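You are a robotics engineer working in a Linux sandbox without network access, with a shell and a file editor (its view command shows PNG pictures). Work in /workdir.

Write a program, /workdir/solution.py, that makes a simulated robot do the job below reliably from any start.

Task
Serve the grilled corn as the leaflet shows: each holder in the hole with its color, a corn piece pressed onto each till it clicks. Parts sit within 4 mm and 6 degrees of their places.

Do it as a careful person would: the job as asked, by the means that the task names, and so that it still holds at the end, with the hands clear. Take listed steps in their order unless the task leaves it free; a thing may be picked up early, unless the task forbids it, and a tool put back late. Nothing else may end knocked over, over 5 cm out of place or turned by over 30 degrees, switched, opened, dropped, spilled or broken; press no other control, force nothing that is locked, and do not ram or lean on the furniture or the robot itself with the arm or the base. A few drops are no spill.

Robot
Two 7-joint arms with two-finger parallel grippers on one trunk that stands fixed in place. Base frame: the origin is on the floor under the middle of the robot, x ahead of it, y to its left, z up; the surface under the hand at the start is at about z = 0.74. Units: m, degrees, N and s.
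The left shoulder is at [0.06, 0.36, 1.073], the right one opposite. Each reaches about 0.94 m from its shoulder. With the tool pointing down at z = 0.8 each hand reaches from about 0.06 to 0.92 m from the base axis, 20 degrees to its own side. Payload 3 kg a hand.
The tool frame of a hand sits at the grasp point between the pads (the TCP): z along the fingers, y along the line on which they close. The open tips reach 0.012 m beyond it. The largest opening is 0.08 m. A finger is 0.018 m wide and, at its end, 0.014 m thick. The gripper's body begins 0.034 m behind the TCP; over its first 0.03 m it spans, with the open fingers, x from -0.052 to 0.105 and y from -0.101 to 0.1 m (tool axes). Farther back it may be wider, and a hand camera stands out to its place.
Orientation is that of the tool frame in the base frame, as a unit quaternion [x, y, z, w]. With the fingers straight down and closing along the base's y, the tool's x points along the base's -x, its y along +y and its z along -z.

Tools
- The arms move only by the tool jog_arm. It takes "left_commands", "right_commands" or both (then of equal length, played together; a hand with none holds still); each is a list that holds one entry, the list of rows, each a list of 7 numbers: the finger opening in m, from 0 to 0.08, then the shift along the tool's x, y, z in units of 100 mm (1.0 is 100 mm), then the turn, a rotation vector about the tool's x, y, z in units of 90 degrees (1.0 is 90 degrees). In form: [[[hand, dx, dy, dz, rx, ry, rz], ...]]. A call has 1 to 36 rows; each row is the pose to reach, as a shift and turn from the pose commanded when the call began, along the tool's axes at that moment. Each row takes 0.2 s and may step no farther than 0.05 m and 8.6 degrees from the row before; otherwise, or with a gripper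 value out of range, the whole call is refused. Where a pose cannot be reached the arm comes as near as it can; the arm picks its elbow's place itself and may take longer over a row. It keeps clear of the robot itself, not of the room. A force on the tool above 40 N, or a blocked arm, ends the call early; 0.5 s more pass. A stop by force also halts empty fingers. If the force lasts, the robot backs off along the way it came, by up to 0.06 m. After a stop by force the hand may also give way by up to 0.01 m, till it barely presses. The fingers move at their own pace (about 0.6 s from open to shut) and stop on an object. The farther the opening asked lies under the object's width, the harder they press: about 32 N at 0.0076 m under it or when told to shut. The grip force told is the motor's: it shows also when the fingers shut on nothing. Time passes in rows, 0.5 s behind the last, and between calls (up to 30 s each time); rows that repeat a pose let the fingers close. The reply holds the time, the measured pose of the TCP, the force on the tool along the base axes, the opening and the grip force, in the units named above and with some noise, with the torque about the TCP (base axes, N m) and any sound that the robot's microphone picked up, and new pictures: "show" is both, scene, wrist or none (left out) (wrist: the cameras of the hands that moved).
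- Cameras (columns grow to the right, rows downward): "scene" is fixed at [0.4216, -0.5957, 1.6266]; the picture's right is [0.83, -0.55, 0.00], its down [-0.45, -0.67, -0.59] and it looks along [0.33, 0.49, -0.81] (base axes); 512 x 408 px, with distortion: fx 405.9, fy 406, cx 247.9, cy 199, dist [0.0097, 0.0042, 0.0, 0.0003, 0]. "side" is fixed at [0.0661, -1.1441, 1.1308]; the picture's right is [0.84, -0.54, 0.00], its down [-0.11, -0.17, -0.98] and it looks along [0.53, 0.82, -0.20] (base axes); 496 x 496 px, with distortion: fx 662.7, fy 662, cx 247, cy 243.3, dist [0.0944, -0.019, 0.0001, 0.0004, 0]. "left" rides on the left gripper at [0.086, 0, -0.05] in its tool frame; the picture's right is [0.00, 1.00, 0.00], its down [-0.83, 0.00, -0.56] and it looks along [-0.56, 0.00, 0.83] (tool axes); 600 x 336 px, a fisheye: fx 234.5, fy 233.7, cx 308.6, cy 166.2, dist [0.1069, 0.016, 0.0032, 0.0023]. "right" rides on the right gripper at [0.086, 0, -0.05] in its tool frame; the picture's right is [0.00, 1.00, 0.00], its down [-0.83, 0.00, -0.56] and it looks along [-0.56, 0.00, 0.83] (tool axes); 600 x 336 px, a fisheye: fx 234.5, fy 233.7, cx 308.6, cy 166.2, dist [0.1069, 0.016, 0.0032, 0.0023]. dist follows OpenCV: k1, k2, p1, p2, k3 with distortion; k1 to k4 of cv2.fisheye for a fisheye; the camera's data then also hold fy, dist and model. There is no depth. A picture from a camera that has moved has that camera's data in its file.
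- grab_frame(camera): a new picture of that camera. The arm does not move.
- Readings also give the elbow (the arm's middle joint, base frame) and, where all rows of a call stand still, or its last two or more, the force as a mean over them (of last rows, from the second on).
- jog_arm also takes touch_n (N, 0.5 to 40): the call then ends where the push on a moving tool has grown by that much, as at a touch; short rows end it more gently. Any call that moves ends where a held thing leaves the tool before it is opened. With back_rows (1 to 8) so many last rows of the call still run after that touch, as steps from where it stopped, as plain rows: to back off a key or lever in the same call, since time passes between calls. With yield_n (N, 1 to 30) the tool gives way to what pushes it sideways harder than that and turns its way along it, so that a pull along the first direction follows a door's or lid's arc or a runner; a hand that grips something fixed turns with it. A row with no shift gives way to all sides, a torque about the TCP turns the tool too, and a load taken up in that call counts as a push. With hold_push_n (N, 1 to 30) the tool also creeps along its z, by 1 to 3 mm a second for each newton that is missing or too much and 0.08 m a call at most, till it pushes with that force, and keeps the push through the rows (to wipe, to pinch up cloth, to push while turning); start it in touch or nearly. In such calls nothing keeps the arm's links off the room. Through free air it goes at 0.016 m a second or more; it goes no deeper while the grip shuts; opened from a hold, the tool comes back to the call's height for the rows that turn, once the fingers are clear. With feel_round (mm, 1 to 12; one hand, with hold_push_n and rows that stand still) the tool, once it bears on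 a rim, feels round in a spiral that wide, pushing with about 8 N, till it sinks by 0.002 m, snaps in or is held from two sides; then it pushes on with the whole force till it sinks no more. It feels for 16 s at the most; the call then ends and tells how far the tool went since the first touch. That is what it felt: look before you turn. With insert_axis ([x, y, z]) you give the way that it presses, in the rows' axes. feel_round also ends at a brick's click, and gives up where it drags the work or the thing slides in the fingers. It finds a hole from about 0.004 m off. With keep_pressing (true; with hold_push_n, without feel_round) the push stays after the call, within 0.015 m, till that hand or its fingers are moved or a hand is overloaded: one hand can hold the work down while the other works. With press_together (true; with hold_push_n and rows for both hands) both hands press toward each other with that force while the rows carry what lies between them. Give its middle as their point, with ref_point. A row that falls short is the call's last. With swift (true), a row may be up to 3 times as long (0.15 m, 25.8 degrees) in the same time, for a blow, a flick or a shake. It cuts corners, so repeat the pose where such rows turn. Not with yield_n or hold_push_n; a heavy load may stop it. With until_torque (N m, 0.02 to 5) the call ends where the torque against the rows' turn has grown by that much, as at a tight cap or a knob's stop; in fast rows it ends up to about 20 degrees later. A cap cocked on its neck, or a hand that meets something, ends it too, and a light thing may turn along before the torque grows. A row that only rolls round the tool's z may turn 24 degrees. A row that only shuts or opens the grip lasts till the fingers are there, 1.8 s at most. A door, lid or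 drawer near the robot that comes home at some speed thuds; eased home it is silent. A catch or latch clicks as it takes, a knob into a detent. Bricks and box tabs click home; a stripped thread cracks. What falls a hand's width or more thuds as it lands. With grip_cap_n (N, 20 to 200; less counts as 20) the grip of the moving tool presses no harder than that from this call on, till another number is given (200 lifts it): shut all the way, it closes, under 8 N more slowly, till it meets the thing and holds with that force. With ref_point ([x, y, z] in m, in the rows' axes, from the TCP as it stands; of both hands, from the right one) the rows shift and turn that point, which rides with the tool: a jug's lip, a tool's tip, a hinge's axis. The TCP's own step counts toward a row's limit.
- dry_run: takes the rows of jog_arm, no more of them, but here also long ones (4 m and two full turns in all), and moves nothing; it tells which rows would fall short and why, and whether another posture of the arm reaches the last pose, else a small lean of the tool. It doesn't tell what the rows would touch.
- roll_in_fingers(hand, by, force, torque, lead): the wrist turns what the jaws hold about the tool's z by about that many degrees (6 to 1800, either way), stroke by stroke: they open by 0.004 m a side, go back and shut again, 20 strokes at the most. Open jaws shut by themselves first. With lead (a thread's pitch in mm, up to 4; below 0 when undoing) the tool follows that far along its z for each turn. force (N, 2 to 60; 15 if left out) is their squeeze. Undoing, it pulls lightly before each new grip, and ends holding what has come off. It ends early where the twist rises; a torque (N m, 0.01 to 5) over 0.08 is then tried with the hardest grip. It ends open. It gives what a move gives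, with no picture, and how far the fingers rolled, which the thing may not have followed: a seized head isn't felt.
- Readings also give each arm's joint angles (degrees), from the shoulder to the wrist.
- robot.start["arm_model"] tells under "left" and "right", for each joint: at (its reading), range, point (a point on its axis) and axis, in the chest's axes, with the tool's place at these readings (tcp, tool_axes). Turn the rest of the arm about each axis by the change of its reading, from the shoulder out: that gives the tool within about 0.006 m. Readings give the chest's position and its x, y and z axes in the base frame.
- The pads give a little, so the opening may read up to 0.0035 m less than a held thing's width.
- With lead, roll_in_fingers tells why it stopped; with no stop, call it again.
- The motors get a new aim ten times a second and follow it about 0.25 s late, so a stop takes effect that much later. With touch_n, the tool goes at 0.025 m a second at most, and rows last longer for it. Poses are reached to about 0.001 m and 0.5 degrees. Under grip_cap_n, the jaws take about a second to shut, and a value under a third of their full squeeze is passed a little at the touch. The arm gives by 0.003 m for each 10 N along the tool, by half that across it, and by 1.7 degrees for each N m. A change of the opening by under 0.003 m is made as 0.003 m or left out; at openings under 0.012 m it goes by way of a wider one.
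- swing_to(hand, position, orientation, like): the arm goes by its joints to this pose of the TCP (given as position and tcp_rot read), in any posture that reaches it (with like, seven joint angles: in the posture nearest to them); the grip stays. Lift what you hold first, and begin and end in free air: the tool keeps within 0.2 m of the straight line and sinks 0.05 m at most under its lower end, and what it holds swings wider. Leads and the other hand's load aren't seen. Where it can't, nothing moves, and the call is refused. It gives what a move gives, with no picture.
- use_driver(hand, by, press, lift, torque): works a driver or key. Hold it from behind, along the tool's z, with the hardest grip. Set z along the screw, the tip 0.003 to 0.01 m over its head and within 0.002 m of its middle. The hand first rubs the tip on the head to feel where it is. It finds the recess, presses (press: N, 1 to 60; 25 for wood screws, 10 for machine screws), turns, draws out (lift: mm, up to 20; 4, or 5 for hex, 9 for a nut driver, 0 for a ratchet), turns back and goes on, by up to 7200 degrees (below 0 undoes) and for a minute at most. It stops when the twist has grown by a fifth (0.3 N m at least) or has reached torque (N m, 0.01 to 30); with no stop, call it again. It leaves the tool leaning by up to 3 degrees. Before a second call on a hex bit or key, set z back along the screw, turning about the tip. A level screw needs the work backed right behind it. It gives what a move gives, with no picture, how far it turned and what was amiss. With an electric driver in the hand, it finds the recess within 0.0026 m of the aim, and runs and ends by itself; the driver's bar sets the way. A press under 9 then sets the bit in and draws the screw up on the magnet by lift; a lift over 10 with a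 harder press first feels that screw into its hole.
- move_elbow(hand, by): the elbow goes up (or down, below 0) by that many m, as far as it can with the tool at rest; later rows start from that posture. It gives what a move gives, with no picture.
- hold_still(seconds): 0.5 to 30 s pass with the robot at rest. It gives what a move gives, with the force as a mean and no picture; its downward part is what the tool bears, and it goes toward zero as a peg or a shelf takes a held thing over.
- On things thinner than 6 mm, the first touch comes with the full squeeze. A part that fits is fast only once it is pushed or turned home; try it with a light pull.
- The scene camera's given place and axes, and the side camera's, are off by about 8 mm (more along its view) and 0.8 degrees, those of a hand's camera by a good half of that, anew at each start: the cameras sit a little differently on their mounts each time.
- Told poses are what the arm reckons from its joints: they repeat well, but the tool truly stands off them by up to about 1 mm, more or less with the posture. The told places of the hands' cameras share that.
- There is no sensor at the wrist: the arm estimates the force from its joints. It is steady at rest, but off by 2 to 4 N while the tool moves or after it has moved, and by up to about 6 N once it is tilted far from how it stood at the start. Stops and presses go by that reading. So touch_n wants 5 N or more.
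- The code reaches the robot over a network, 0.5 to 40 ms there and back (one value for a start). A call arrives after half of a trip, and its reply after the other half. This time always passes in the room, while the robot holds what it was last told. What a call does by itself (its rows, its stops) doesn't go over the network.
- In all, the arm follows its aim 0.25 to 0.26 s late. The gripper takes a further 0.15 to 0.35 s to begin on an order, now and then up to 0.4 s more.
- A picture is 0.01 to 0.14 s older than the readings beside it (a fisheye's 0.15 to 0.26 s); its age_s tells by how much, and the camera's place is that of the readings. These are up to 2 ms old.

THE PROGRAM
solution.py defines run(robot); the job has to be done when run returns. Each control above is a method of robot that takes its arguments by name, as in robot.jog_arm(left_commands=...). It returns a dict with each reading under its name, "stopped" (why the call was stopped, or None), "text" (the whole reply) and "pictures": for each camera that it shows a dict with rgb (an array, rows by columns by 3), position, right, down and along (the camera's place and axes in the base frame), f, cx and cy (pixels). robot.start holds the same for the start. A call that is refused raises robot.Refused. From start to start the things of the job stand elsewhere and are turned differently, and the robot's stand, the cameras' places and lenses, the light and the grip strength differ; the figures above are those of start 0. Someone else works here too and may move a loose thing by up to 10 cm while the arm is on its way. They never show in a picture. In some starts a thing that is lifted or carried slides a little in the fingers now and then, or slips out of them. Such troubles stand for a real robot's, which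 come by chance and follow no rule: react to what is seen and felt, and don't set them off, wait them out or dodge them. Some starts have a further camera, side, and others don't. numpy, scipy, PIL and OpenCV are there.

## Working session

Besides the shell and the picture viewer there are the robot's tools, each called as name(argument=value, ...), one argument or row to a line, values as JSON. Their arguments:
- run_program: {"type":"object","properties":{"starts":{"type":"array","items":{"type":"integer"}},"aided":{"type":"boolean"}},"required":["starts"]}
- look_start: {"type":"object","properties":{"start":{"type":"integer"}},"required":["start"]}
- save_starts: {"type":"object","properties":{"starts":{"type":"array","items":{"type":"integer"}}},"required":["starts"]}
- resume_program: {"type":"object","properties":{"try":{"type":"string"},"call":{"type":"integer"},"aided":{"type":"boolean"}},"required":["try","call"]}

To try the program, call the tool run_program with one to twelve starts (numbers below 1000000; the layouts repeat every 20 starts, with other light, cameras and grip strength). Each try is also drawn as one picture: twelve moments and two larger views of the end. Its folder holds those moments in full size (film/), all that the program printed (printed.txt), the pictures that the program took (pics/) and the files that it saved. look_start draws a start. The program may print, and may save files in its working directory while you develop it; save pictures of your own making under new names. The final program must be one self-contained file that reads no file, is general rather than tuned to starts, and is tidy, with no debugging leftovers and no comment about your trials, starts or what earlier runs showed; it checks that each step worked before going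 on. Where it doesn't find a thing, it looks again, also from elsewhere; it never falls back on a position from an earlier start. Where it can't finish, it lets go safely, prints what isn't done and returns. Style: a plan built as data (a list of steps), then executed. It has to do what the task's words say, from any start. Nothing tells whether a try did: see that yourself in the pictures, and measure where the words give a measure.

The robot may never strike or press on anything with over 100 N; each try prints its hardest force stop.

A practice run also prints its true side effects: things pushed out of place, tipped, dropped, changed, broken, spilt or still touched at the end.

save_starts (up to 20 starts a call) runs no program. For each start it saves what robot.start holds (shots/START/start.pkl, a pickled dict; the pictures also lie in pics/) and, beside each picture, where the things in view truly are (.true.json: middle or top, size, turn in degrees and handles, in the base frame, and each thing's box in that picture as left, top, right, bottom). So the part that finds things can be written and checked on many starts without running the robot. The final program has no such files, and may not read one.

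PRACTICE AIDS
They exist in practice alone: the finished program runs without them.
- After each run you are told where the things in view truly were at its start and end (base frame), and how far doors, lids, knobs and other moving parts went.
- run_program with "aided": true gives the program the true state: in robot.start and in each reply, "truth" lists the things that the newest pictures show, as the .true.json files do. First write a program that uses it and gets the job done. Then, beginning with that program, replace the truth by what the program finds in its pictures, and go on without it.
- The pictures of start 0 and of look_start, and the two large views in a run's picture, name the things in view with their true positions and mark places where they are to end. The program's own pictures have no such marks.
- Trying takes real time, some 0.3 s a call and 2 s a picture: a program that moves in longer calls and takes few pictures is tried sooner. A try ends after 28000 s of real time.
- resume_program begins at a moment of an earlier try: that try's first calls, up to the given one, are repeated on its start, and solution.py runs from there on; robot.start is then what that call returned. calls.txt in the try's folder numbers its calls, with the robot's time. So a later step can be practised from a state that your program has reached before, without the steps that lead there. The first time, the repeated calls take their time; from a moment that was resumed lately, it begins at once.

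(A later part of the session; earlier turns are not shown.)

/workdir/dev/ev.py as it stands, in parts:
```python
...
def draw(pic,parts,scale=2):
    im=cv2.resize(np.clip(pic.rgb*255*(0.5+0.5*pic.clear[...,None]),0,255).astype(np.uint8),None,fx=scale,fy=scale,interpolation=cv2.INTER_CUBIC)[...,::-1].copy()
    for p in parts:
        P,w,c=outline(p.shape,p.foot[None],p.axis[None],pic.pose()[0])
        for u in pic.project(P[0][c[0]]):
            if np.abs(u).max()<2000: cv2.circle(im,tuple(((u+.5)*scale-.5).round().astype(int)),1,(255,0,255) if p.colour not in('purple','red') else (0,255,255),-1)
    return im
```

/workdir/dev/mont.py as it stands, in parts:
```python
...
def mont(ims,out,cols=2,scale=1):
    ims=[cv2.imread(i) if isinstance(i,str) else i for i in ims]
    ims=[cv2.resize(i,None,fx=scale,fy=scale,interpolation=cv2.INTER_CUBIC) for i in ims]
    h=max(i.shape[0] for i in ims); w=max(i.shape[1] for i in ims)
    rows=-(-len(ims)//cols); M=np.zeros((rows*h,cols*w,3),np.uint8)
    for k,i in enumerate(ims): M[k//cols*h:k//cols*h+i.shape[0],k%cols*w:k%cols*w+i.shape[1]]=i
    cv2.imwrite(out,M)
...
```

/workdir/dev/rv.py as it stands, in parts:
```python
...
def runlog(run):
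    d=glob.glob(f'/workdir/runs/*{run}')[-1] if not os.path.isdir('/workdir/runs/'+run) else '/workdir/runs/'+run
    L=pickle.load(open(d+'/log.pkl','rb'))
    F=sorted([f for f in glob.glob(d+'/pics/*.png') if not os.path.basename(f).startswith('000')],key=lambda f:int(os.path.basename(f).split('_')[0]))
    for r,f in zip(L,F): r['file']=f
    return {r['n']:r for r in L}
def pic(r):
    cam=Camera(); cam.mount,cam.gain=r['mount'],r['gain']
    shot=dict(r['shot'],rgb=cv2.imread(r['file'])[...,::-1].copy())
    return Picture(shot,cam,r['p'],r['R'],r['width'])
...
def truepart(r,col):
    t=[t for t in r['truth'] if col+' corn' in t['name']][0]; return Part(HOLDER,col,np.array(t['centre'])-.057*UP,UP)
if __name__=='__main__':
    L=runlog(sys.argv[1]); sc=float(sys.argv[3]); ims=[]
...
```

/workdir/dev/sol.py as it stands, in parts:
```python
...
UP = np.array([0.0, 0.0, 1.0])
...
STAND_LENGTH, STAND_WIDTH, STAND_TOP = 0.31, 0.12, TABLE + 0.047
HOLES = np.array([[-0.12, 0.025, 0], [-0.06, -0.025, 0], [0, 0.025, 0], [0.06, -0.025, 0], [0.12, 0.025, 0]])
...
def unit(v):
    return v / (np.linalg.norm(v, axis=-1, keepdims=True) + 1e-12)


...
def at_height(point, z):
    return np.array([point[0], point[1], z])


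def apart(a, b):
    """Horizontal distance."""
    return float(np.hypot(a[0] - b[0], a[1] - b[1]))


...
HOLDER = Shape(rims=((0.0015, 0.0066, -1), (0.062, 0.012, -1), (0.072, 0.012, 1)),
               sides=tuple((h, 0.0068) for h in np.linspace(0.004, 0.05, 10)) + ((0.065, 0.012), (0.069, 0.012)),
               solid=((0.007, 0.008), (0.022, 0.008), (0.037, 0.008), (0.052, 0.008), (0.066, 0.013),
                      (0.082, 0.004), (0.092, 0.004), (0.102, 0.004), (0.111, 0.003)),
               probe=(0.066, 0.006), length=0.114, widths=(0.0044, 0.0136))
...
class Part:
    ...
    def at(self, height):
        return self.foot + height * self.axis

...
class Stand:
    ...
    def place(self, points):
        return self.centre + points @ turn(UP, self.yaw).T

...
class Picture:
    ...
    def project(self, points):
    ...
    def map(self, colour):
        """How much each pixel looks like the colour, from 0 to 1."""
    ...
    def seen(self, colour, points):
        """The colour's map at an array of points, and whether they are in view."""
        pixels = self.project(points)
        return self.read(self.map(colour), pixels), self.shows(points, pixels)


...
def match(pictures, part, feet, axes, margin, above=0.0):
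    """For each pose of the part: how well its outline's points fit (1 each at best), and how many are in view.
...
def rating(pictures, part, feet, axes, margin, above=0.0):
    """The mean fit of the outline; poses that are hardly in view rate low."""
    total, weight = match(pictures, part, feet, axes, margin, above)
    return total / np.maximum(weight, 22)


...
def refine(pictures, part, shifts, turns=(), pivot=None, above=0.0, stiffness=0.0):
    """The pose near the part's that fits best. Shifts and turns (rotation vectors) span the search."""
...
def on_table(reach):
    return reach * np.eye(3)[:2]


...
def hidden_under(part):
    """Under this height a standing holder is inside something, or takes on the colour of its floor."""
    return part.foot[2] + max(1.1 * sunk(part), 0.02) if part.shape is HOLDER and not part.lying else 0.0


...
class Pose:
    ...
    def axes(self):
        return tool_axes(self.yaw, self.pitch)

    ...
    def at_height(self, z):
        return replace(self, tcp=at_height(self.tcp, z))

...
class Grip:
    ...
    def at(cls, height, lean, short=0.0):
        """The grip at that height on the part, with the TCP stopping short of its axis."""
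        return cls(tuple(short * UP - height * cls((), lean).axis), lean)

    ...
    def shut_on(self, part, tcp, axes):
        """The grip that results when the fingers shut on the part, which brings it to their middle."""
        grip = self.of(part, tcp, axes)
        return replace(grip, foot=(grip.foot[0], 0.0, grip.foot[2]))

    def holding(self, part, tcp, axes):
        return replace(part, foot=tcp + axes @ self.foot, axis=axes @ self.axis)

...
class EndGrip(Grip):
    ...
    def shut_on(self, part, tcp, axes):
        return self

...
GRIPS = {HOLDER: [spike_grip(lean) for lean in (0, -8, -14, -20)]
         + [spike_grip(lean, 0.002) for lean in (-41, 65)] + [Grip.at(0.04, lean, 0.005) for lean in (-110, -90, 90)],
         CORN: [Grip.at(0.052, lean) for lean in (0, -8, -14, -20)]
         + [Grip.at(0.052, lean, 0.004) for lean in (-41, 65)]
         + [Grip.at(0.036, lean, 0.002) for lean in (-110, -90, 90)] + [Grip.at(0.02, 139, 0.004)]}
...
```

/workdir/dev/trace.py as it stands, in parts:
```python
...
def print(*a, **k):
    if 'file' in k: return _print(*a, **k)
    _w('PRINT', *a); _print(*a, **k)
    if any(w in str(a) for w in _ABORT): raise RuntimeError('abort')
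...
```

run_program(
  starts=[0,2,5,9,11,14],
  aided=true,
)

```text
start 0: the program ran to its end; ended at 750 s after 363 calls; force stops 0; side effects: none; picture: runs/022_start0/film.png
truly, at the start (base frame, m): corn stand middle [0.703, -0.05, 0.763], turned 55.0 degrees; red corn holder middle [0.649, 0.356, 0.801], turned -88.0 degrees; white corn holder middle [0.774, 0.241, 0.801], turned -88.0 degrees; blue corn holder middle [0.654, 0.236, 0.801], turned -88.0 degrees; green corn holder middle [0.768, 0.361, 0.801], turned -88.0 degrees; purple corn holder middle [0.711, 0.298, 0.801], turned -88.0 degrees; grilled corn piece middle [0.784, -0.324, 0.78], turned 90.0 degrees; grilled corn piece middle [0.784, -0.456, 0.78], turned 90.0 degrees; grilled corn piece middle [0.718, -0.39, 0.78], turned 90.0 degrees; grilled corn piece middle [0.652, -0.324, 0.78], turned 90.0 degrees; grilled corn piece middle [0.523, -0.376, 0.764], turned 70.0 degrees; black prep tray middle [0.711, 0.298, 0.752], turned -88.0 degrees
truly, at the end (base frame, m): corn stand middle [0.703, -0.05, 0.763], turned 55.0 degrees; red corn holder middle [0.614, -0.134, 0.812], turned -128.0 degrees; white corn holder middle [0.689, -0.113, 0.812], turned -99.0 degrees; blue corn holder middle [0.682, -0.035, 0.812], turned -108.0 degrees; green corn holder middle [0.758, -0.015, 0.812], turned -60.0 degrees; purple corn holder middle [0.75, 0.063, 0.812], turned -105.0 degrees; grilled corn piece middle [0.784, -0.324, 0.78], turned 90.0 degrees; grilled corn piece middle [0.784, -0.456, 0.78], turned 90.0 degrees; grilled corn piece middle [0.718, -0.39, 0.78], turned 90.0 degrees; grilled corn piece middle [0.652, -0.324, 0.78], turned 90.0 degrees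; grilled corn piece middle [0.523, -0.376, 0.764], turned 70.0 degrees
deliver: the holder did not go into the hole
deliver: the holder did not go into the hole
put back: the holder did not go into the hole
put back: the holder did not go into the hole
put back: the holder did not go into the hole
put back: the holder did not go into the hole
put back: the holder did not go into the hole
fetch: the part slid in the fingers and was put back
fetch: the part slid in the fingers and was put back
5 holders in

start 2: the program ran to its end; ended at 336 s after 193 calls; force stops 0; side effects: none; picture: runs/022_start2/film.png
truly, at the start (base frame, m): corn stand middle [0.619, -0.008, 0.763], turned -169.0 degrees; red corn holder middle [0.616, 0.4, 0.801], turned -92.0 degrees; white corn holder middle [0.732, 0.276, 0.801], turned -92.0 degrees; blue corn holder middle [0.612, 0.28, 0.801], turned -92.0 degrees; green corn holder middle [0.736, 0.396, 0.801], turned -92.0 degrees; purple corn holder middle [0.674, 0.338, 0.801], turned -92.0 degrees; grilled corn piece middle [0.739, -0.243, 0.78], turned 84.0 degrees; grilled corn piece middle [0.725, -0.375, 0.78], turned 84.0 degrees; grilled corn piece middle [0.666, -0.302, 0.78], turned 84.0 degrees; grilled corn piece middle [0.608, -0.23, 0.78], turned 84.0 degrees; grilled corn piece middle [0.608, -0.374, 0.768], turned -60.0 degrees; brown prep tray middle [0.666, -0.302, 0.745], turned -96.0 degrees
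truly, at the end (base frame, m): corn stand middle [0.619, -0.008, 0.763], turned -169.0 degrees; red corn holder middle [0.741, -0.01, 0.812], turned -125.0 degrees; white corn holder middle [0.673, 0.028, 0.812], turned -114.0 degrees; blue corn holder middle [0.624, -0.032, 0.812], turned -89.0 degrees; green corn holder middle [0.555, 0.005, 0.812], turned -131.0 degrees; purple corn holder middle [0.506, -0.056, 0.812], turned -163.0 degrees; grilled corn piece middle [0.739, -0.243, 0.78], turned 84.0 degrees; grilled corn piece middle [0.725, -0.375, 0.78], turned 84.0 degrees; grilled corn piece middle [0.666, -0.302, 0.78], turned 84.0 degrees; grilled corn piece middle [0.608, -0.23, 0.78], turned 84.0 degrees; grilled corn piece middle [0.608, -0.374, 0.768], turned -60.0 degrees; napkin middle [0.626, -0.634, 0.757], its own corners [[0.604, -0.635, 0.74], [0.558, -0.707, 0.741], [0.653, -0.636, 0.741], [0.661, -0.51, 0.743]], 23% lying open
fetch: the part slid in the fingers and was put back
5 holders in

start 5: the program ran to its end; ended at 273 s after 155 calls; force stops 0; side effects: none; picture: runs/022_start5/film.png
truly, at the start (base frame, m): corn stand middle [0.7, 0.026, 0.763], turned 144.0 degrees; red corn holder middle [0.718, 0.414, 0.801], turned -102.0 degrees; white corn holder middle [0.811, 0.272, 0.801], turned -102.0 degrees; blue corn holder middle [0.693, 0.297, 0.801], turned -102.0 degrees; green corn holder middle [0.835, 0.39, 0.801], turned -102.0 degrees; purple corn holder middle [0.764, 0.343, 0.801], turned -102.0 degrees; grilled corn piece middle [0.823, -0.202, 0.78], turned 94.0 degrees; grilled corn piece middle [0.832, -0.333, 0.78], turned 94.0 degrees; grilled corn piece middle [0.762, -0.272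, 0.78], turned 94.0 degrees; grilled corn piece middle [0.692, -0.21, 0.78], turned 94.0 degrees; grilled corn piece middle [0.719, -0.348, 0.768], turned 78.0 degrees; brown prep tray middle [0.762, -0.272, 0.745], turned -86.0 degrees; napkin middle [0.726, -0.584, 0.757], its own corners [[0.704, -0.585, 0.74], [0.659, -0.657, 0.741], [0.753, -0.586, 0.741], [0.761, -0.46, 0.743]], 23% lying open; black prep tray middle [0.764, 0.343, 0.752], turned -102.0 degrees
truly, at the end (base frame, m): corn stand middle [0.7, 0.026, 0.763], turned 144.0 degrees; red corn holder middle [0.782, -0.065, 0.812], turned -137.0 degrees; white corn holder middle [0.763, 0.011, 0.812], turned -121.0 degrees; blue corn holder middle [0.685, 0.006, 0.812], turned -125.0 degrees; green corn holder middle [0.666, 0.081, 0.812], turned -128.0 degrees; purple corn holder middle [0.588, 0.076, 0.812], turned -129.0 degrees; grilled corn piece middle [0.823, -0.202, 0.78], turned 94.0 degrees; grilled corn piece middle [0.832, -0.333, 0.78], turned 94.0 degrees; grilled corn piece middle [0.762, -0.272, 0.78], turned 94.0 degrees; grilled corn piece middle [0.692, -0.21, 0.78], turned 94.0 degrees; grilled corn piece middle [0.719, -0.348, 0.768], turned 78.0 degrees; napkin middle [0.726, -0.584, 0.757], its own corners [[0.704, -0.585, 0.74], [0.659, -0.657, 0.741], [0.753, -0.586, 0.741], [0.761, -0.46, 0.743]], 23% lying open
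5 holders in

start 9: the program ran to its end; ended at 271 s after 160 calls; force stops 0; side effects: none; picture: runs/022_start9/film.png
truly, at the start (base frame, m): corn stand middle [0.649, -0.123, 0.763], turned -133.0 degrees; red corn holder middle [0.654, 0.255, 0.801], turned -83.0 degrees; white corn holder middle [0.788, 0.151, 0.801], turned -83.0 degrees; blue corn holder middle [0.669, 0.136, 0.801], turned -83.0 degrees; green corn holder middle [0.773, 0.27, 0.801], turned -83.0 degrees; purple corn holder middle [0.721, 0.203, 0.801], turned -83.0 degrees; grilled corn piece middle [0.758, -0.365, 0.78], turned 91.0 degrees; grilled corn piece middle [0.76, -0.497, 0.78], turned 91.0 degrees; grilled corn piece middle [0.693, -0.432, 0.78], turned 91.0 degrees; grilled corn piece middle [0.626, -0.367, 0.78], turned 91.0 degrees; grilled corn piece middle [0.623, -0.46, 0.768], turned -59.0 degrees; brown prep tray middle [0.693, -0.432, 0.745], turned -89.0 degrees
truly, at the end (base frame, m): corn stand middle [0.649, -0.123, 0.763], turned -133.0 degrees; red corn holder middle [0.749, -0.052, 0.812], turned -104.0 degrees; white corn holder middle [0.671, -0.062, 0.812], turned -101.0 degrees; blue corn holder middle [0.667, -0.14, 0.812], turned -102.0 degrees; green corn holder middle [0.589, -0.149, 0.812], turned -120.0 degrees; purple corn holder middle [0.585, -0.227, 0.812], turned -113.0 degrees; grilled corn piece middle [0.758, -0.365, 0.78], turned 91.0 degrees; grilled corn piece middle [0.76, -0.497, 0.78], turned 91.0 degrees; grilled corn piece middle [0.693, -0.432, 0.78], turned 91.0 degrees; grilled corn piece middle [0.626, -0.367, 0.78], turned 91.0 degrees; grilled corn piece middle [0.623, -0.46, 0.768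], turned -59.0 degrees
5 holders in

start 11: the program ran to its end; ended at 336 s after 188 calls; force stops 0; side effects: none; picture: runs/022_start11/film.png
truly, at the start (base frame, m): corn stand middle [0.65, -0.009, 0.763], turned 16.0 degrees; red corn holder middle [0.646, 0.337, 0.801], turned -93.0 degrees; white corn holder middle [0.76, 0.211, 0.801], turned -93.0 degrees; blue corn holder middle [0.64, 0.217, 0.801], turned -93.0 degrees; green corn holder middle [0.766, 0.331, 0.801], turned -93.0 degrees; purple corn holder middle [0.703, 0.274, 0.801], turned -93.0 degrees; grilled corn piece middle [0.793, -0.274, 0.78], turned 88.0 degrees; grilled corn piece middle [0.789, -0.406, 0.78], turned 88.0 degrees; grilled corn piece middle [0.725, -0.338, 0.78], turned 88.0 degrees; grilled corn piece middle [0.661, -0.27, 0.78], turned 88.0 degrees; grilled corn piece middle [0.489, -0.387, 0.764], turned 95.0 degrees; brown prep tray middle [0.725, -0.338, 0.745], turned -92.0 degrees; black prep tray middle [0.703, 0.274, 0.752], turned -93.0 degrees; napkin middle [0.676, -0.634, 0.757], its own corners [[0.654, -0.635, 0.74], [0.608, -0.707, 0.741], [0.703, -0.636, 0.741], [0.711, -0.51, 0.743]], 23% lying open
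truly, at the end (base frame, m): corn stand middle [0.65, -0.009, 0.763], turned 16.0 degrees; red corn holder middle [0.527, -0.018, 0.812], turned -134.0 degrees; white corn holder middle [0.599, -0.049, 0.812], turned -147.0 degrees; blue corn holder middle [0.642, 0.015, 0.812], turned -110.0 degrees; green corn holder middle [0.714, -0.016, 0.812], turned -91.0 degrees; purple corn holder middle [0.758, 0.049, 0.812], turned -109.0 degrees; grilled corn piece middle [0.793, -0.274, 0.78], turned 88.0 degrees; grilled corn piece middle [0.789, -0.406, 0.78], turned 88.0 degrees; grilled corn piece middle [0.725, -0.338, 0.78], turned 88.0 degrees; grilled corn piece middle [0.661, -0.27, 0.78], turned 88.0 degrees; grilled corn piece middle [0.489, -0.387, 0.764], turned 95.0 degrees; napkin middle [0.676, -0.634, 0.757], its own corners [[0.654, -0.635, 0.74], [0.608, -0.707, 0.741], [0.703, -0.636, 0.741], [0.711, -0.51, 0.743]], 23% lying open
fetch: the part slid in the fingers and was put back
5 holders in

start 14: the program ran to its end; ended at 329 s after 188 calls; force stops 0; side effects: none; picture: runs/022_start14/film.png
truly, at the start (base frame, m): corn stand middle [0.626, -0.024, 0.763], turned -26.0 degrees; red corn holder middle [0.575, 0.363, 0.801], turned -68.0 degrees; white corn holder middle [0.731, 0.296, 0.801], turned -68.0 degrees; blue corn holder middle [0.62, 0.251, 0.801], turned -68.0 degrees; green corn holder middle [0.687, 0.407, 0.801], turned -68.0 degrees; purple corn holder middle [0.653, 0.329, 0.801], turned -68.0 degrees; grilled corn piece middle [0.738, -0.253, 0.78], turned 92.0 degrees; grilled corn piece middle [0.742, -0.385, 0.78], turned 92.0 degrees; grilled corn piece middle [0.674, -0.321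, 0.78], turned 92.0 degrees; grilled corn piece middle [0.606, -0.257, 0.78], turned 92.0 degrees; grilled corn piece middle [0.45, -0.394, 0.764], turned -108.0 degrees; black prep tray middle [0.653, 0.329, 0.752], turned -68.0 degrees; brown prep tray middle [0.674, -0.321, 0.745], turned -88.0 degrees; corn leaflet middle [0.912, -0.027, 0.873], turned -90.0 degrees
truly, at the end (base frame, m): corn stand middle [0.626, -0.024, 0.763], turned -26.0 degrees; red corn holder middle [0.528, 0.051, 0.812], turned -101.0 degrees; white corn holder middle [0.561, -0.02, 0.812], turned -100.0 degrees; blue corn holder middle [0.636, -0.001, 0.812], turned -90.0 degrees; green corn holder middle [0.669, -0.072, 0.812], turned -108.0 degrees; purple corn holder middle [0.744, -0.053, 0.812], turned -112.0 degrees; grilled corn piece middle [0.738, -0.253, 0.78], turned 92.0 degrees; grilled corn piece middle [0.742, -0.385, 0.78], turned 92.0 degrees; grilled corn piece middle [0.674, -0.321, 0.78], turned 92.0 degrees; grilled corn piece middle [0.606, -0.257, 0.78], turned 92.0 degrees; grilled corn piece middle [0.45, -0.394, 0.764], turned -108.0 degrees; napkin middle [0.626, -0.634, 0.757], its own corners [[0.604, -0.635, 0.74], [0.558, -0.707, 0.741], [0.653, -0.636, 0.741], [0.661, -0.51, 0.743]], 23% lying open
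fetch: the part slid in the fingers and was put back
5 holders in
```

```bash
cd /workdir/runs; for d in 022_*; do echo "$d $(grep -c 'on the way' $d/trace.txt) way, $(grep -c 'at lift' $d/trace.txt) lift, feel $(grep -c feel $d/trace.txt)"; done; grep -E "SLIDE|held|insert|feel|PRINT|setdown|mark|there" 022_start0/trace.txt | head -42 | sed -E 's/ NOM.*//' | cut -c1-140; for s in 2 5 9 11 14; do grep -B3 " feel" 022_start$s/trace.txt | sed -E 's/ NOM.*//' | cut -c1-140; done
```

```text
022_start0 4 way, 2 lift, feel 8
022_start11 2 way, 1 lift, feel 0
022_start14 3 way, 1 lift, feel 0
022_start2 3 way, 1 lift, feel 0
022_start5 1 way, 1 lift, feel 0
022_start9 4 way, 0 lift, feel 0
  119 #49   there green@[773.5 363.8 801. ] sc 0.83 err [5.5 2.8 0. ] tilt 0/0 [3.3 1.7 0. ]
  121 #51    !! SLIDE on the way 24
  129 #56   held green@[758.4 -14.8 872.7] sc 0.83 err [ 5.4 -1.8 -0.3] tilt 0/0 dfoot [ 3.5  0.1 24.2] dlean -0.1
  129 #56   mark green@[760.2 -14.5 787.3] sc 1.00 err [2.3 0.7 0.3] shift [1.6 0.1 0. ]
  135 #61   insert [ 0.6  0.3 31.5] [0.6, 0.3, 1.8] ()
  152 #62   feel [ 2.2  4.5 30.1] [-2.0, 1.5, 7.8] ()
  152 #62 PRINT deliver: the holder did not go into the hole
  165 #69   held green@[760.4 -14.2 897.9] sc 0.87 err [ 6.4 -2.2 -1.1] tilt 1/1 dfoot [-1.4  0.2  0.1] dlean 0.7
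  165 #69   mark green@[760.2 -14.2 787.3] sc 1.00 err [2.3 1.  0.3] shift [0.2 0.1 0. ]
  173 #75   insert [ 0.1  0.3 30. ] [-1.3, -0.6, -0.5] ()
  190 #76   feel [-4.7  1.5 28.6] [-1.7, 0.2, 8.9] ()
  190 #76 PRINT deliver: the holder did not go into the hole
  208 #86   held green@[770.6 361.7 847.9] sc 0.90 err [ 4.6  2.7 -1.1] tilt 0/0 dfoot [ 0.9 -0.5 -2.5] dlean -0.6
  216 #92   insert [ 0.1  0.3 19.4] [-0.8, 0.8, 0.9] ()
  233 #93   feel [ 3.3  4.9 17.8] [-0.5, -1.5, 6.6] ()
  233 #93 PRINT put back: the holder did not go into the hole
  256 #104   held green@[769.1 362.3 846.6] sc 0.84 err [ 6.1  3.3 -1.4] tilt 4/1 dfoot [ 1.8 -0.2 -1. ] dlean -0.9
  263 #110   insert [ 0.1 -0.1 18.7] [0.1, 0.4, -0.9] ()
  280 #111   feel [ 2.9  5.1 17.2] [-1.6, -0.3, 8.8] ()
  280 #111 PRINT put back: the holder did not go into the hole
  302 #122   held green@[769.5 361.5 846.7] sc 0.83 err [ 7.5  3.5 -1.3] tilt 5/1 dfoot [ 2.1 -0.3 -1.5] dlean -1.1
  309 #128   insert [ 0.7 -0.  18.6] [-2.8, 0.2, 2.9] ()
  326 #129   feel [ 2.8  4.8 17.1] [-0.3, 0.3, 7.5] ()
  326 #129 PRINT put back: the holder did not go into the hole
  348 #140   held green@[769.5 361.6 847.3] sc 0.82 err [ 8.5  4.6 -1.7] tilt 6/1 dfoot [ 1.3  0.  -1.3] dlean -0.7
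  356 #146   insert [ 0.3 -0.5 18.5] [-1.0, -0.6, 1.3] ()
  373 #147   feel [-4.8 -0.8 17.5] [1.0, -1.6, 7.8] ()
  373 #147 PRINT put back: the holder did not go into the hole
  395 #158   held green@[769.4 361.6 848.2] sc 0.85 err [5.4 3.6 0.2] tilt 3/1 dfoot [ 1.3  0.3 -2.7] dlean -0.9
  402 #164   insert [ 0.4  0.5 19.8] [-1.1, -1.3, 1.5] ()
  419 #165   feel [-3.7  3.5 19.2] [0.2, -2.0, 7.4] ()
  419 #165 PRINT put back: the holder did not go into the hole
  423 #168   held green@[769.4 360.6 847. ] sc 0.89 err [ 4.4  2.6 -0. ] tilt 2/1 dfoot [ 2.1 -0.1 -1.5] dlean -1.1
  430 #174   insert [ 0.2  0.2 20. ] [-0.2, -0.8, 1.8] ()
  443 #175   feel [-3.1  3.3 -0.1] [-1.5, 0.9, 0.6] ()
  455 #183   there white@[775.1 244.  801. ] sc 0.66 err [ 3.1 -0.   0. ] tilt 0/0 [ 0.1 -0.3  0. ]
  457 #185    !! SLIDE on the way 20
  465 #191   held white@[ 691.  -112.2  878.6] sc 0.88 err [ 3.  -0.2  0.6] tilt 0/1 dfoot [ 3.7  0.5 18.3] dlean -0.5
  465 #191   mark white@[ 692.2 -113.4  787.3] sc 1.00 err [3.1 0.1 0.3] shift [-0.1 -0.4  0. ]
  474 #197   insert [ 0.  -0.5  0.9] [-0.7, -1.4, 0.0] ()
  488 #206   there purple@[711.  300.8 801. ] sc 0.54 err [2.  0.8 0. ] tilt 0/0 [ 0.5 -0.4  0. ]
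  490 #208    !! SLIDE at lift 16
```

```bash
cd /workdir/dev; cat crop.py; grep " cal " ../runs/022_start0/trace.txt; grep -A2 -m1 "TRANSFER left green" ../runs/022_start0/trace.txt; python3 crop.py 022_start0 4 60 3 49 56 69 86
```

```text
from rv import *
# crop.py RUN cols half scale n...   crops around the last noted part
L=runlog(sys.argv[1]); half=int(sys.argv[3]); s=float(sys.argv[4]); ims=[]
for n in sys.argv[5:]:
    r=L[int(n)]; P=pic(r); ps=parts(r); im=draw(P,ps,s)
    u=P.project(ps[-1].middle) if ps else np.array([300,168])
    im=cv2.getRectSubPix(im,(int(2*half*s),int(2*half*s)),(float(u[0]*s),float(u[1]*s)))
    cv2.putText(im,n,(5,20),0,.7,(255,255,255),2); ims.append(im)
mont(ims,'../view/a.png',int(sys.argv[2]),1)
   34 #21 cal left misfit 0.25 [ 1.4 -2.2 -2. ] [705.1 -49.5 788.1] 55.4 ('red', 'white', 'blue', 'green', 'purple') 1.36
   71 #40 cal right misfit 0.15 [-2.6 -4.7 -5.3] [704.  -49.9 787.3] 55.6 ('red', 'white', 'blue', 'green', 'purple') 1.51
   71 #40 TRANSFER left green lean -8 pick yaw 30 pitch -8 -> green [758.6 -14.6 812.3] 
  114 #46   sight green@[770.2 362.  801. ] sc 0.87 err [2.2 1.  0. ] tilt 0/0 shift [ 0.1 -0.1  0. ]
  119 #49   there green@[773.5 363.8 801. ] sc 0.83 err [5.5 2.8 0. ] tilt 0/0 [3.3 1.7 0. ]
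```

View /workdir/view/a.png

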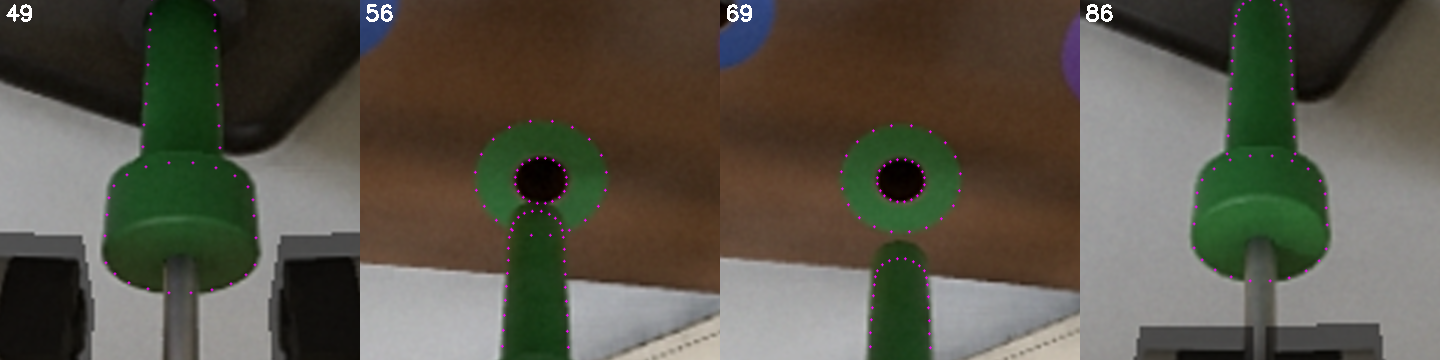

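```bash
cd /workdir/dev; cat > t33.py <<'E'
from rv import *
L=runlog('022_start0'); ims=[]
for k,col in [(49,'green'),(183,'white'),(206,'purple')]:
    r=L[k]; P=pic(r); T=truepart(r,col); x=-P.axes[:,0]*[1,1,0]; x=unit(x)
    ds=np.arange(-2,9)/1000; feet=T.foot+ds[:,None]*x
    print(k,col,'tcp-true',(P.tcp-T.foot)*1000)
    for m in (0,2.5,4): print('  ',m,rating([P],T,feet,np.tile(UP,(len(ds),1)),m,hidden_under(T)))
    for d in (0.002,):
        p=replace(T,foot=T.foot+d*x); im=draw(P,[p],4); u=P.project(p.at(.06)); ims.append(cv2.getRectSubPix(im,(480,480),(float(u[0]*4),float(u[1]*4))))
mont(ims,'../view/a.png',3,1)
E
python3 t33.py; grep -E "there|sight" ../runs/022_start0/trace.txt | cut -c1-120
```

```text
49 green tcp-true [ 1.7  0.9 89.1]
   0 [0.14 0.16 0.17 0.2  0.26 0.35 0.35 0.34 0.39 0.37 0.32]
   2.5 [0.16 0.24 0.32 0.42 0.66 0.77 0.8  0.81 0.77 0.72 0.65]
   4 [0.46 0.5  0.62 0.8  0.83 0.83 0.83 0.82 0.82 0.8  0.77]
183 white tcp-true [ 3.6  0.6 88.1]
   0 [0.07 0.07 0.1  0.11 0.13 0.13 0.13 0.17 0.21 0.25 0.26]
   2.5 [0.02 0.09 0.21 0.33 0.4  0.47 0.48 0.49 0.53 0.56 0.59]
   4 [0.36 0.43 0.54 0.6  0.64 0.66 0.68 0.67 0.63 0.65 0.66]
206 purple tcp-true [ 2.1  1.4 87.3]
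   0 [0.04 0.04 0.05 0.05 0.06 0.06 0.07 0.09 0.1  0.09 0.08]
   2.5 [-0.03  0.05  0.11  0.18  0.28  0.31  0.3   0.26  0.21  0.16  0.12]
   4 [0.32 0.35 0.42 0.5  0.51 0.49 0.47 0.41 0.34 0.29 0.23]
  114 #46   sight green@[770.2 362.  801. ] sc 0.87 err [2.2 1.  0. ] tilt 0/0 shift [ 0.1 -0.1  0. ]
  119 #49   there green@[773.5 363.8 801. ] sc 0.83 err [5.5 2.8 0. ] tilt 0/0 [3.3 1.7 0. ]
  450 #180   sight white@[774.9 244.2 801. ] sc 0.74 err [2.9 0.2 0. ] tilt 0/0 shift [-0.5  2.5  0. ]
  455 #183   there white@[775.1 244.  801. ] sc 0.66 err [ 3.1 -0.   0. ] tilt 0/0 [ 0.1 -0.3  0. ]
  483 #203   sight purple@[710.5 301.2 801. ] sc 0.81 err [1.5 1.2 0. ] tilt 0/0 shift [-3.5  2.2  0. ]
  488 #206   there purple@[711.  300.8 801. ] sc 0.54 err [2.  0.8 0. ] tilt 0/0 [ 0.5 -0.4  0. ]
  553 #238   sight purple@[710.5 302.2 801. ] sc 0.82 err [2.5 1.2 0. ] tilt 0/0 shift [ 0.6 -0.4  0. ]
  557 #241   there purple@[711.2 301.6 801. ] sc 0.52 err [3.2 0.6 0. ] tilt 0/0 [ 0.8 -0.6  0. ]
  582 #259   sight red@[647.7 357.5 801. ] sc 0.76 err [2.7 0.5 0. ] tilt 0/0 shift [ 1.6 -1.   0. ]
  586 #262   there red@[647.6 357.1 801. ] sc 0.55 err [2.6 0.1 0. ] tilt 0/0 [-0.1 -0.3  0. ]
  652 #295   sight red@[646.9 357.6 801. ] sc 0.78 err [2.9 0.6 0. ] tilt 0/0 shift [ 1.1 -1.   0. ]
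  657 #298   there red@[647.  357.7 801. ] sc 0.54 err [3.  0.7 0. ] tilt 0/0 [0.1 0.1 0. ]
  686 #319   sight blue@[655.  237.6 801. ] sc 0.84 err [3.  0.6 0. ] tilt 0/0 shift [ 1.  -0.3  0. ]
  691 #322   there blue@[654.6 237.5 801. ] sc 0.55 err [2.6 0.5 0. ] tilt 0/0 [-0.4 -0.1  0. ]
  718 #341   sight green@[767.  365.2 801. ] sc 0.86 err [2.  1.2 0. ] tilt 0/0 shift [ 0.1 -1.5  0. ]
  722 #344   there green@[767.5 365.4 801. ] sc 0.80 err [2.5 1.4 0. ] tilt 0/0 [0.4 0.2 0. ]
```

View /workdir/view/a.png

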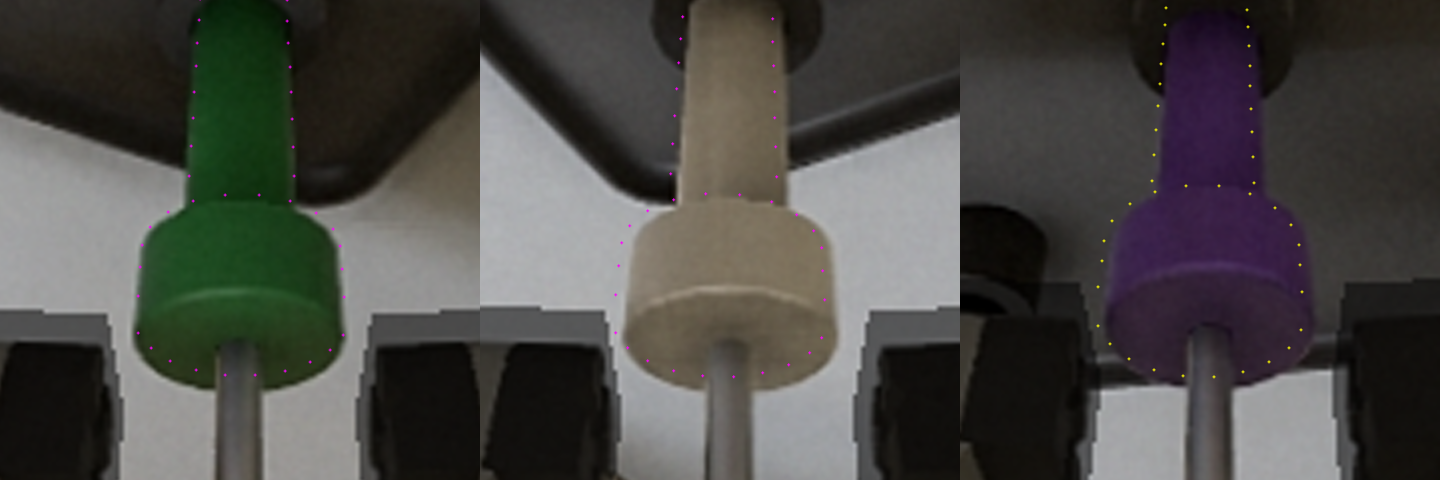

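```bash
cd /workdir/dev; cat > t34.py <<'E'
from rv import *
D=[]
for d in sorted(glob.glob('/workdir/runs/020_*/log.pkl')+glob.glob('/workdir/runs/022_*/log.pkl')):
    L=runlog(d.split('/')[-2]); n=0
    for k,r in L.items():
        for tag,P in r['notes']:
            if tag=='there' and not P[-1][0] and P[-1][2]!='white' and n<3:
                try: T=truepart(r,P[-1][2])
                except IndexError: continue
                if abs(T.foot[2]-.744)<.002: D.append((pic(r),replace(T,foot=P[0][3]),T)); n+=1
print(len(D))
# per picture: radial offset (px) of the strongest edge at each outline point, then fit
from scipy.optimize import least_squares
out=[]
for P,S,T in D:
    x=unit(-P.axes[:,0]*[1,1,0]); y=np.cross(UP,x)
    S=refine([P],S,[0.002*y],above=hidden_under(S))
    res=[]
    for rim in [(0.062,0.012,-1),(0.072,0.012,1)]:
        p=replace(S,shape=replace(HOLDER,rims=(rim,),sides=()))
        dz=np.arange(-4,4.01,.2)/1000; feet=p.foot+dz[:,None]*UP
        sc=match([P],p,feet,np.tile(UP,(len(dz),1)),0)[0]; res+= [dz[sc.argmax()]*1000, sc.max()]
    out.append(res+[(S.foot-T.foot)@x*1000])
out=np.array(out); print(np.c_[out,out[:,2]-out[:,0]][:50]); print(np.median(out,0),np.median(out[:,2]-out[:,0]))
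E
python3 t34.py
```

```text
48
[[ 0.4   1.6   1.2   1.13 -1.2   0.8 ]
 [ 1.    5.23  1.2   6.46 -0.78  0.2 ]
 [-0.6   2.64  1.2   0.69 -0.09  1.8 ]
 [ 0.6   5.05  1.    6.03  0.34  0.4 ]
 [ 0.2   1.46  1.    2.05  0.36  0.8 ]
 [ 0.2   2.5   0.6   1.04  0.39  0.4 ]
 [-0.2   2.53  0.8   1.31  0.7   1.  ]
 [-0.2   1.84 -3.8   0.61  1.44 -3.6 ]
 [ 1.6   2.5   1.6   4.6   0.17  0.  ]
 [ 0.4   2.3   1.8   0.9  -0.14  1.4 ]
 [-0.4   1.91 -0.2   0.7   0.91  0.2 ]
 [ 1.6   3.23  1.6   4.4  -0.47  0.  ]
 [ 0.4   2.26  1.6   1.21  0.08  1.2 ]
 [ 1.    4.98  1.4   6.43  0.2   0.4 ]
 [ 0.2   2.41  1.4   0.93 -0.28  1.2 ]
 [-0.6   2.35  1.    2.6  -0.24  1.6 ]
 [-0.2   1.76 -4.    0.64 -0.63 -3.8 ]
 [-0.2   4.01  1.    6.38 -1.82  1.2 ]
 [ 0.2   2.9   1.4   1.02 -0.58  1.2 ]
 [ 1.8   4.95  1.8   6.79 -1.02  0.  ]
 [ 0.    2.8   0.6   1.35 -0.29  0.6 ]
 [-0.6   3.14  1.4   1.18  0.96  2.  ]
 [ 0.2   3.32  1.4   1.31 -0.11  1.2 ]
 [ 0.6   1.86  1.4   2.8  -0.6   0.8 ]
 [ 0.    2.98  1.8   1.59  1.54  1.8 ]
 [ 0.    1.6   1.    2.3   1.5   1.  ]
 [ 0.    3.22  0.8   2.77  1.19  0.8 ]
 [ 0.    2.62  1.2   2.03  1.14  1.2 ]
 [ 1.    3.64  0.6   6.42  0.88 -0.4 ]
 [ 0.2   2.78  1.4   1.46  1.28  1.2 ]
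 [ 0.6   5.63  1.8   6.93  2.46  1.2 ]
 [ 0.6   1.54  2.    1.46  1.41  1.4 ]
 [ 0.8   1.51  2.2   1.29  2.36  1.4 ]
 [-0.2   1.7   1.    2.15 -0.26  1.2 ]
 [ 0.6   5.28  1.    7.05 -1.36  0.4 ]
 [ 1.4   5.06  1.6   7.1  -1.49  0.2 ]
 [ 0.    1.88  1.2   2.28  0.29  1.2 ]
 [ 1.    5.02  1.2   6.39 -1.29  0.2 ]
 [-0.8   3.26 -3.2   1.15 -0.41 -2.4 ]
 [ 0.    2.4  -3.8   0.66  0.4  -3.8 ]
 [ 0.2   2.56 -3.8   0.56  0.17 -4.  ]
 [ 1.8   4.88  2.2   5.98 -1.04  0.4 ]
 [-1.    2.25  0.8   1.28  0.3   1.8 ]
 [ 0.    1.54 -4.    0.5  -0.99 -4.  ]
 [ 1.8   1.72  1.2   4.32 -1.62 -0.6 ]
 [-0.4   2.71  1.8   0.95  2.95  2.2 ]
 [ 0.2   1.86  1.2   1.14  1.8   1.  ]
 [-0.6   3.08  0.4   1.62  2.71  1.  ]]
[0.2  2.59 1.2  1.53 0.17] 0.8000000000000007
```

```bash
cd /workdir/dev; cat > t35.py <<'E'
from rv import *
import sol
def data():
    D=[]
    for d in sorted(glob.glob('/workdir/runs/02[02]_*/log.pkl')+glob.glob('/workdir/runs/016_*/log.pkl')+glob.glob('/workdir/runs/015_start[34][34]/log.pkl')):
        run=d.split('/')[-2]; L=runlog(run); th=None
        for k in sorted(L):
            r=L[k]; tags=dict(r['notes'])
            if 'there' in tags and not tags['there'][-1][0]: th=r
            if 'held' in tags and 'mark' in tags and th is not None:
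                col=tags['held'][-1][2]
                try: T=truepart(r,col); st=[t for t in r['truth'] if 'stand' in t['name']][0]
                except IndexError: th=None; continue
                m=tags['mark'][-1][3]; H=Stand(at_height(st['centre'],STAND_TOP),st['yaw']).place(HOLES); h=min(H,key=lambda h:apart(h,m))
                tt=[t for t in r['truth'] if col+' corn' in t['name']][0]['tilt']
                for x in (th,r): x['truth']=None if x is th else x['truth']
                D.append((run,k,th,r,T,m-h,tt)); th=None
    return D
D=data(); print(len(D))
def setshape(top):
    sol.HOLDER=replace(HOLDER,rims=(HOLDER.rims[0],HOLDER.rims[1],(top,0.012,1))); return sol.HOLDER
def hih(picture, holder, lat, stiff, H):
    def fit(slid, swing):
        rims = replace(holder, shape=replace(H, sides=()), foot=holder.at(-slid))
        rims = refine([picture], rims, [lat * np.cross(closing, holder.axis), 0.003 * holder.axis], [swing * closing], picture.tcp, stiffness=stiff)
        return refine([picture], replace(rims, shape=H), [0.002 * closing])
    closing = picture.axes[:, 1]
    best = fit(0.0, 2.5)
    for swing in (0.8, 3.0):
        if best.score < 0.9:
            lower = max((fit(slid, swing) for slid in np.arange(0.006, 0.031, 0.005)), key=lambda part: part.score)
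            best = lower if lower.score > best.score + 0.04 else best
    return best
if __name__=='__main__':
  for spec in sys.argv[1:]:
    top,lat,stiff,w=map(float,spec.split(',')); H=setshape(top); E=[]
    for run,k,th,r,T,me,tt in D:
        N=dict(th['notes'])['there']; seen=Part(H,N[0][2],N[0][3],UP); P0=pic(th)
        there=refine([P0],seen,on_table(0.006),above=hidden_under(replace(seen,shape=HOLDER)) or seen.foot[2]+.022)
        there=replace(there,foot=w*there.foot+(1-w)*seen.foot)
        g=GRIPS[HOLDER][0].shut_on(there,th['p'],th['R']); nom=g.holding(there,r['p'],r['R']); P=pic(r)
        f=hih(P,nom,lat,stiff,H) if lat else nom
        x=unit(-P.axes[:,0]*[1,1,0]); sl=(nom.middle-T.middle)[2]
        E.append([(nom.middle-T.middle-me)@x*1e3,(f.middle-T.middle-me)@x*1e3,(f.foot-T.foot-me)@x*1e3,(f.foot-T.foot)[2]*1e3,sl*1e3,tt])
    E=np.array(E)
    for name,m in (('plain',E[:,4]<6),('slid',E[:,4]>=6)):
        e=E[m]; print(spec,name,len(e),'mean',e.mean(0)[:4],'sd',e.std(0)[:4],'max',np.abs(e).max(0)[:4],flush=True)
E
(python3 t35.py 0.072,0.001,1,1 0.073,0.001,1,1 0.073,0.001,1,0 > /tmp/a.txt 2>&1 & sleep 3; python3 t35.py 0.073,0.0025,1,0.5 0.073,0.0025,3,0.5 0.073,0.001,1,0.5 > /tmp/b.txt 2>&1; wait); cat /tmp/a.txt /tmp/b.txt
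```

```text
149
0.072,0.001,1,1 plain 129 mean [ 0.84  0.71  0.5  -0.47] sd [0.97 0.81 0.71 0.84] max [3.02 2.59 2.18 4.3 ]
0.072,0.001,1,1 slid 20 mean [0.7  0.49 0.32 0.48] sd [1.22 1.12 1.21 1.12] max [3.77 2.87 2.36 2.12]
0.073,0.001,1,1 plain 129 mean [ 0.42  0.4   0.33 -0.15] sd [0.74 0.65 0.68 0.69] max [2.06 1.96 2.42 2.46]
0.073,0.001,1,1 slid 20 mean [ 0.76  0.66  0.52 -0.2 ] sd [0.78 0.74 1.06 1.3 ] max [2.56 1.86 2.83 3.56]
0.073,0.001,1,0 plain 129 mean [0.11 0.17 0.2  0.06] sd [0.81 0.71 0.72 0.76] max [2.02 1.73 2.26 2.27]
0.073,0.001,1,0 slid 20 mean [ 0.18  0.08 -0.03  0.43] sd [0.7  0.99 1.22 1.19] max [2.07 2.31 2.81 3.56]
149
0.073,0.0025,1,0.5 plain 129 mean [ 0.26  0.46  0.35 -0.21] sd [0.71 0.67 0.68 0.71] max [1.9  2.18 1.95 3.83]
0.073,0.0025,1,0.5 slid 20 mean [0.47 0.27 0.15 0.24] sd [0.58 1.28 1.42 1.3 ] max [1.89 2.97 3.32 2.48]
0.073,0.0025,3,0.5 plain 129 mean [ 0.26  0.29  0.24 -0.03] sd [0.71 0.65 0.65 0.51] max [1.9  2.07 2.07 1.64]
0.073,0.0025,3,0.5 slid 20 mean [0.47 0.26 0.19 0.17] sd [0.58 1.15 1.28 1.5 ] max [1.89 3.02 3.42 2.7 ]
0.073,0.001,1,0.5 plain 129 mean [ 0.26  0.29  0.26 -0.06] sd [0.71 0.64 0.68 0.71] max [1.9  1.85 2.34 2.49]
0.073,0.001,1,0.5 slid 20 mean [0.47 0.4  0.26 0.02] sd [0.58 0.84 1.17 1.36] max [1.89 1.89 2.79 3.56]
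```

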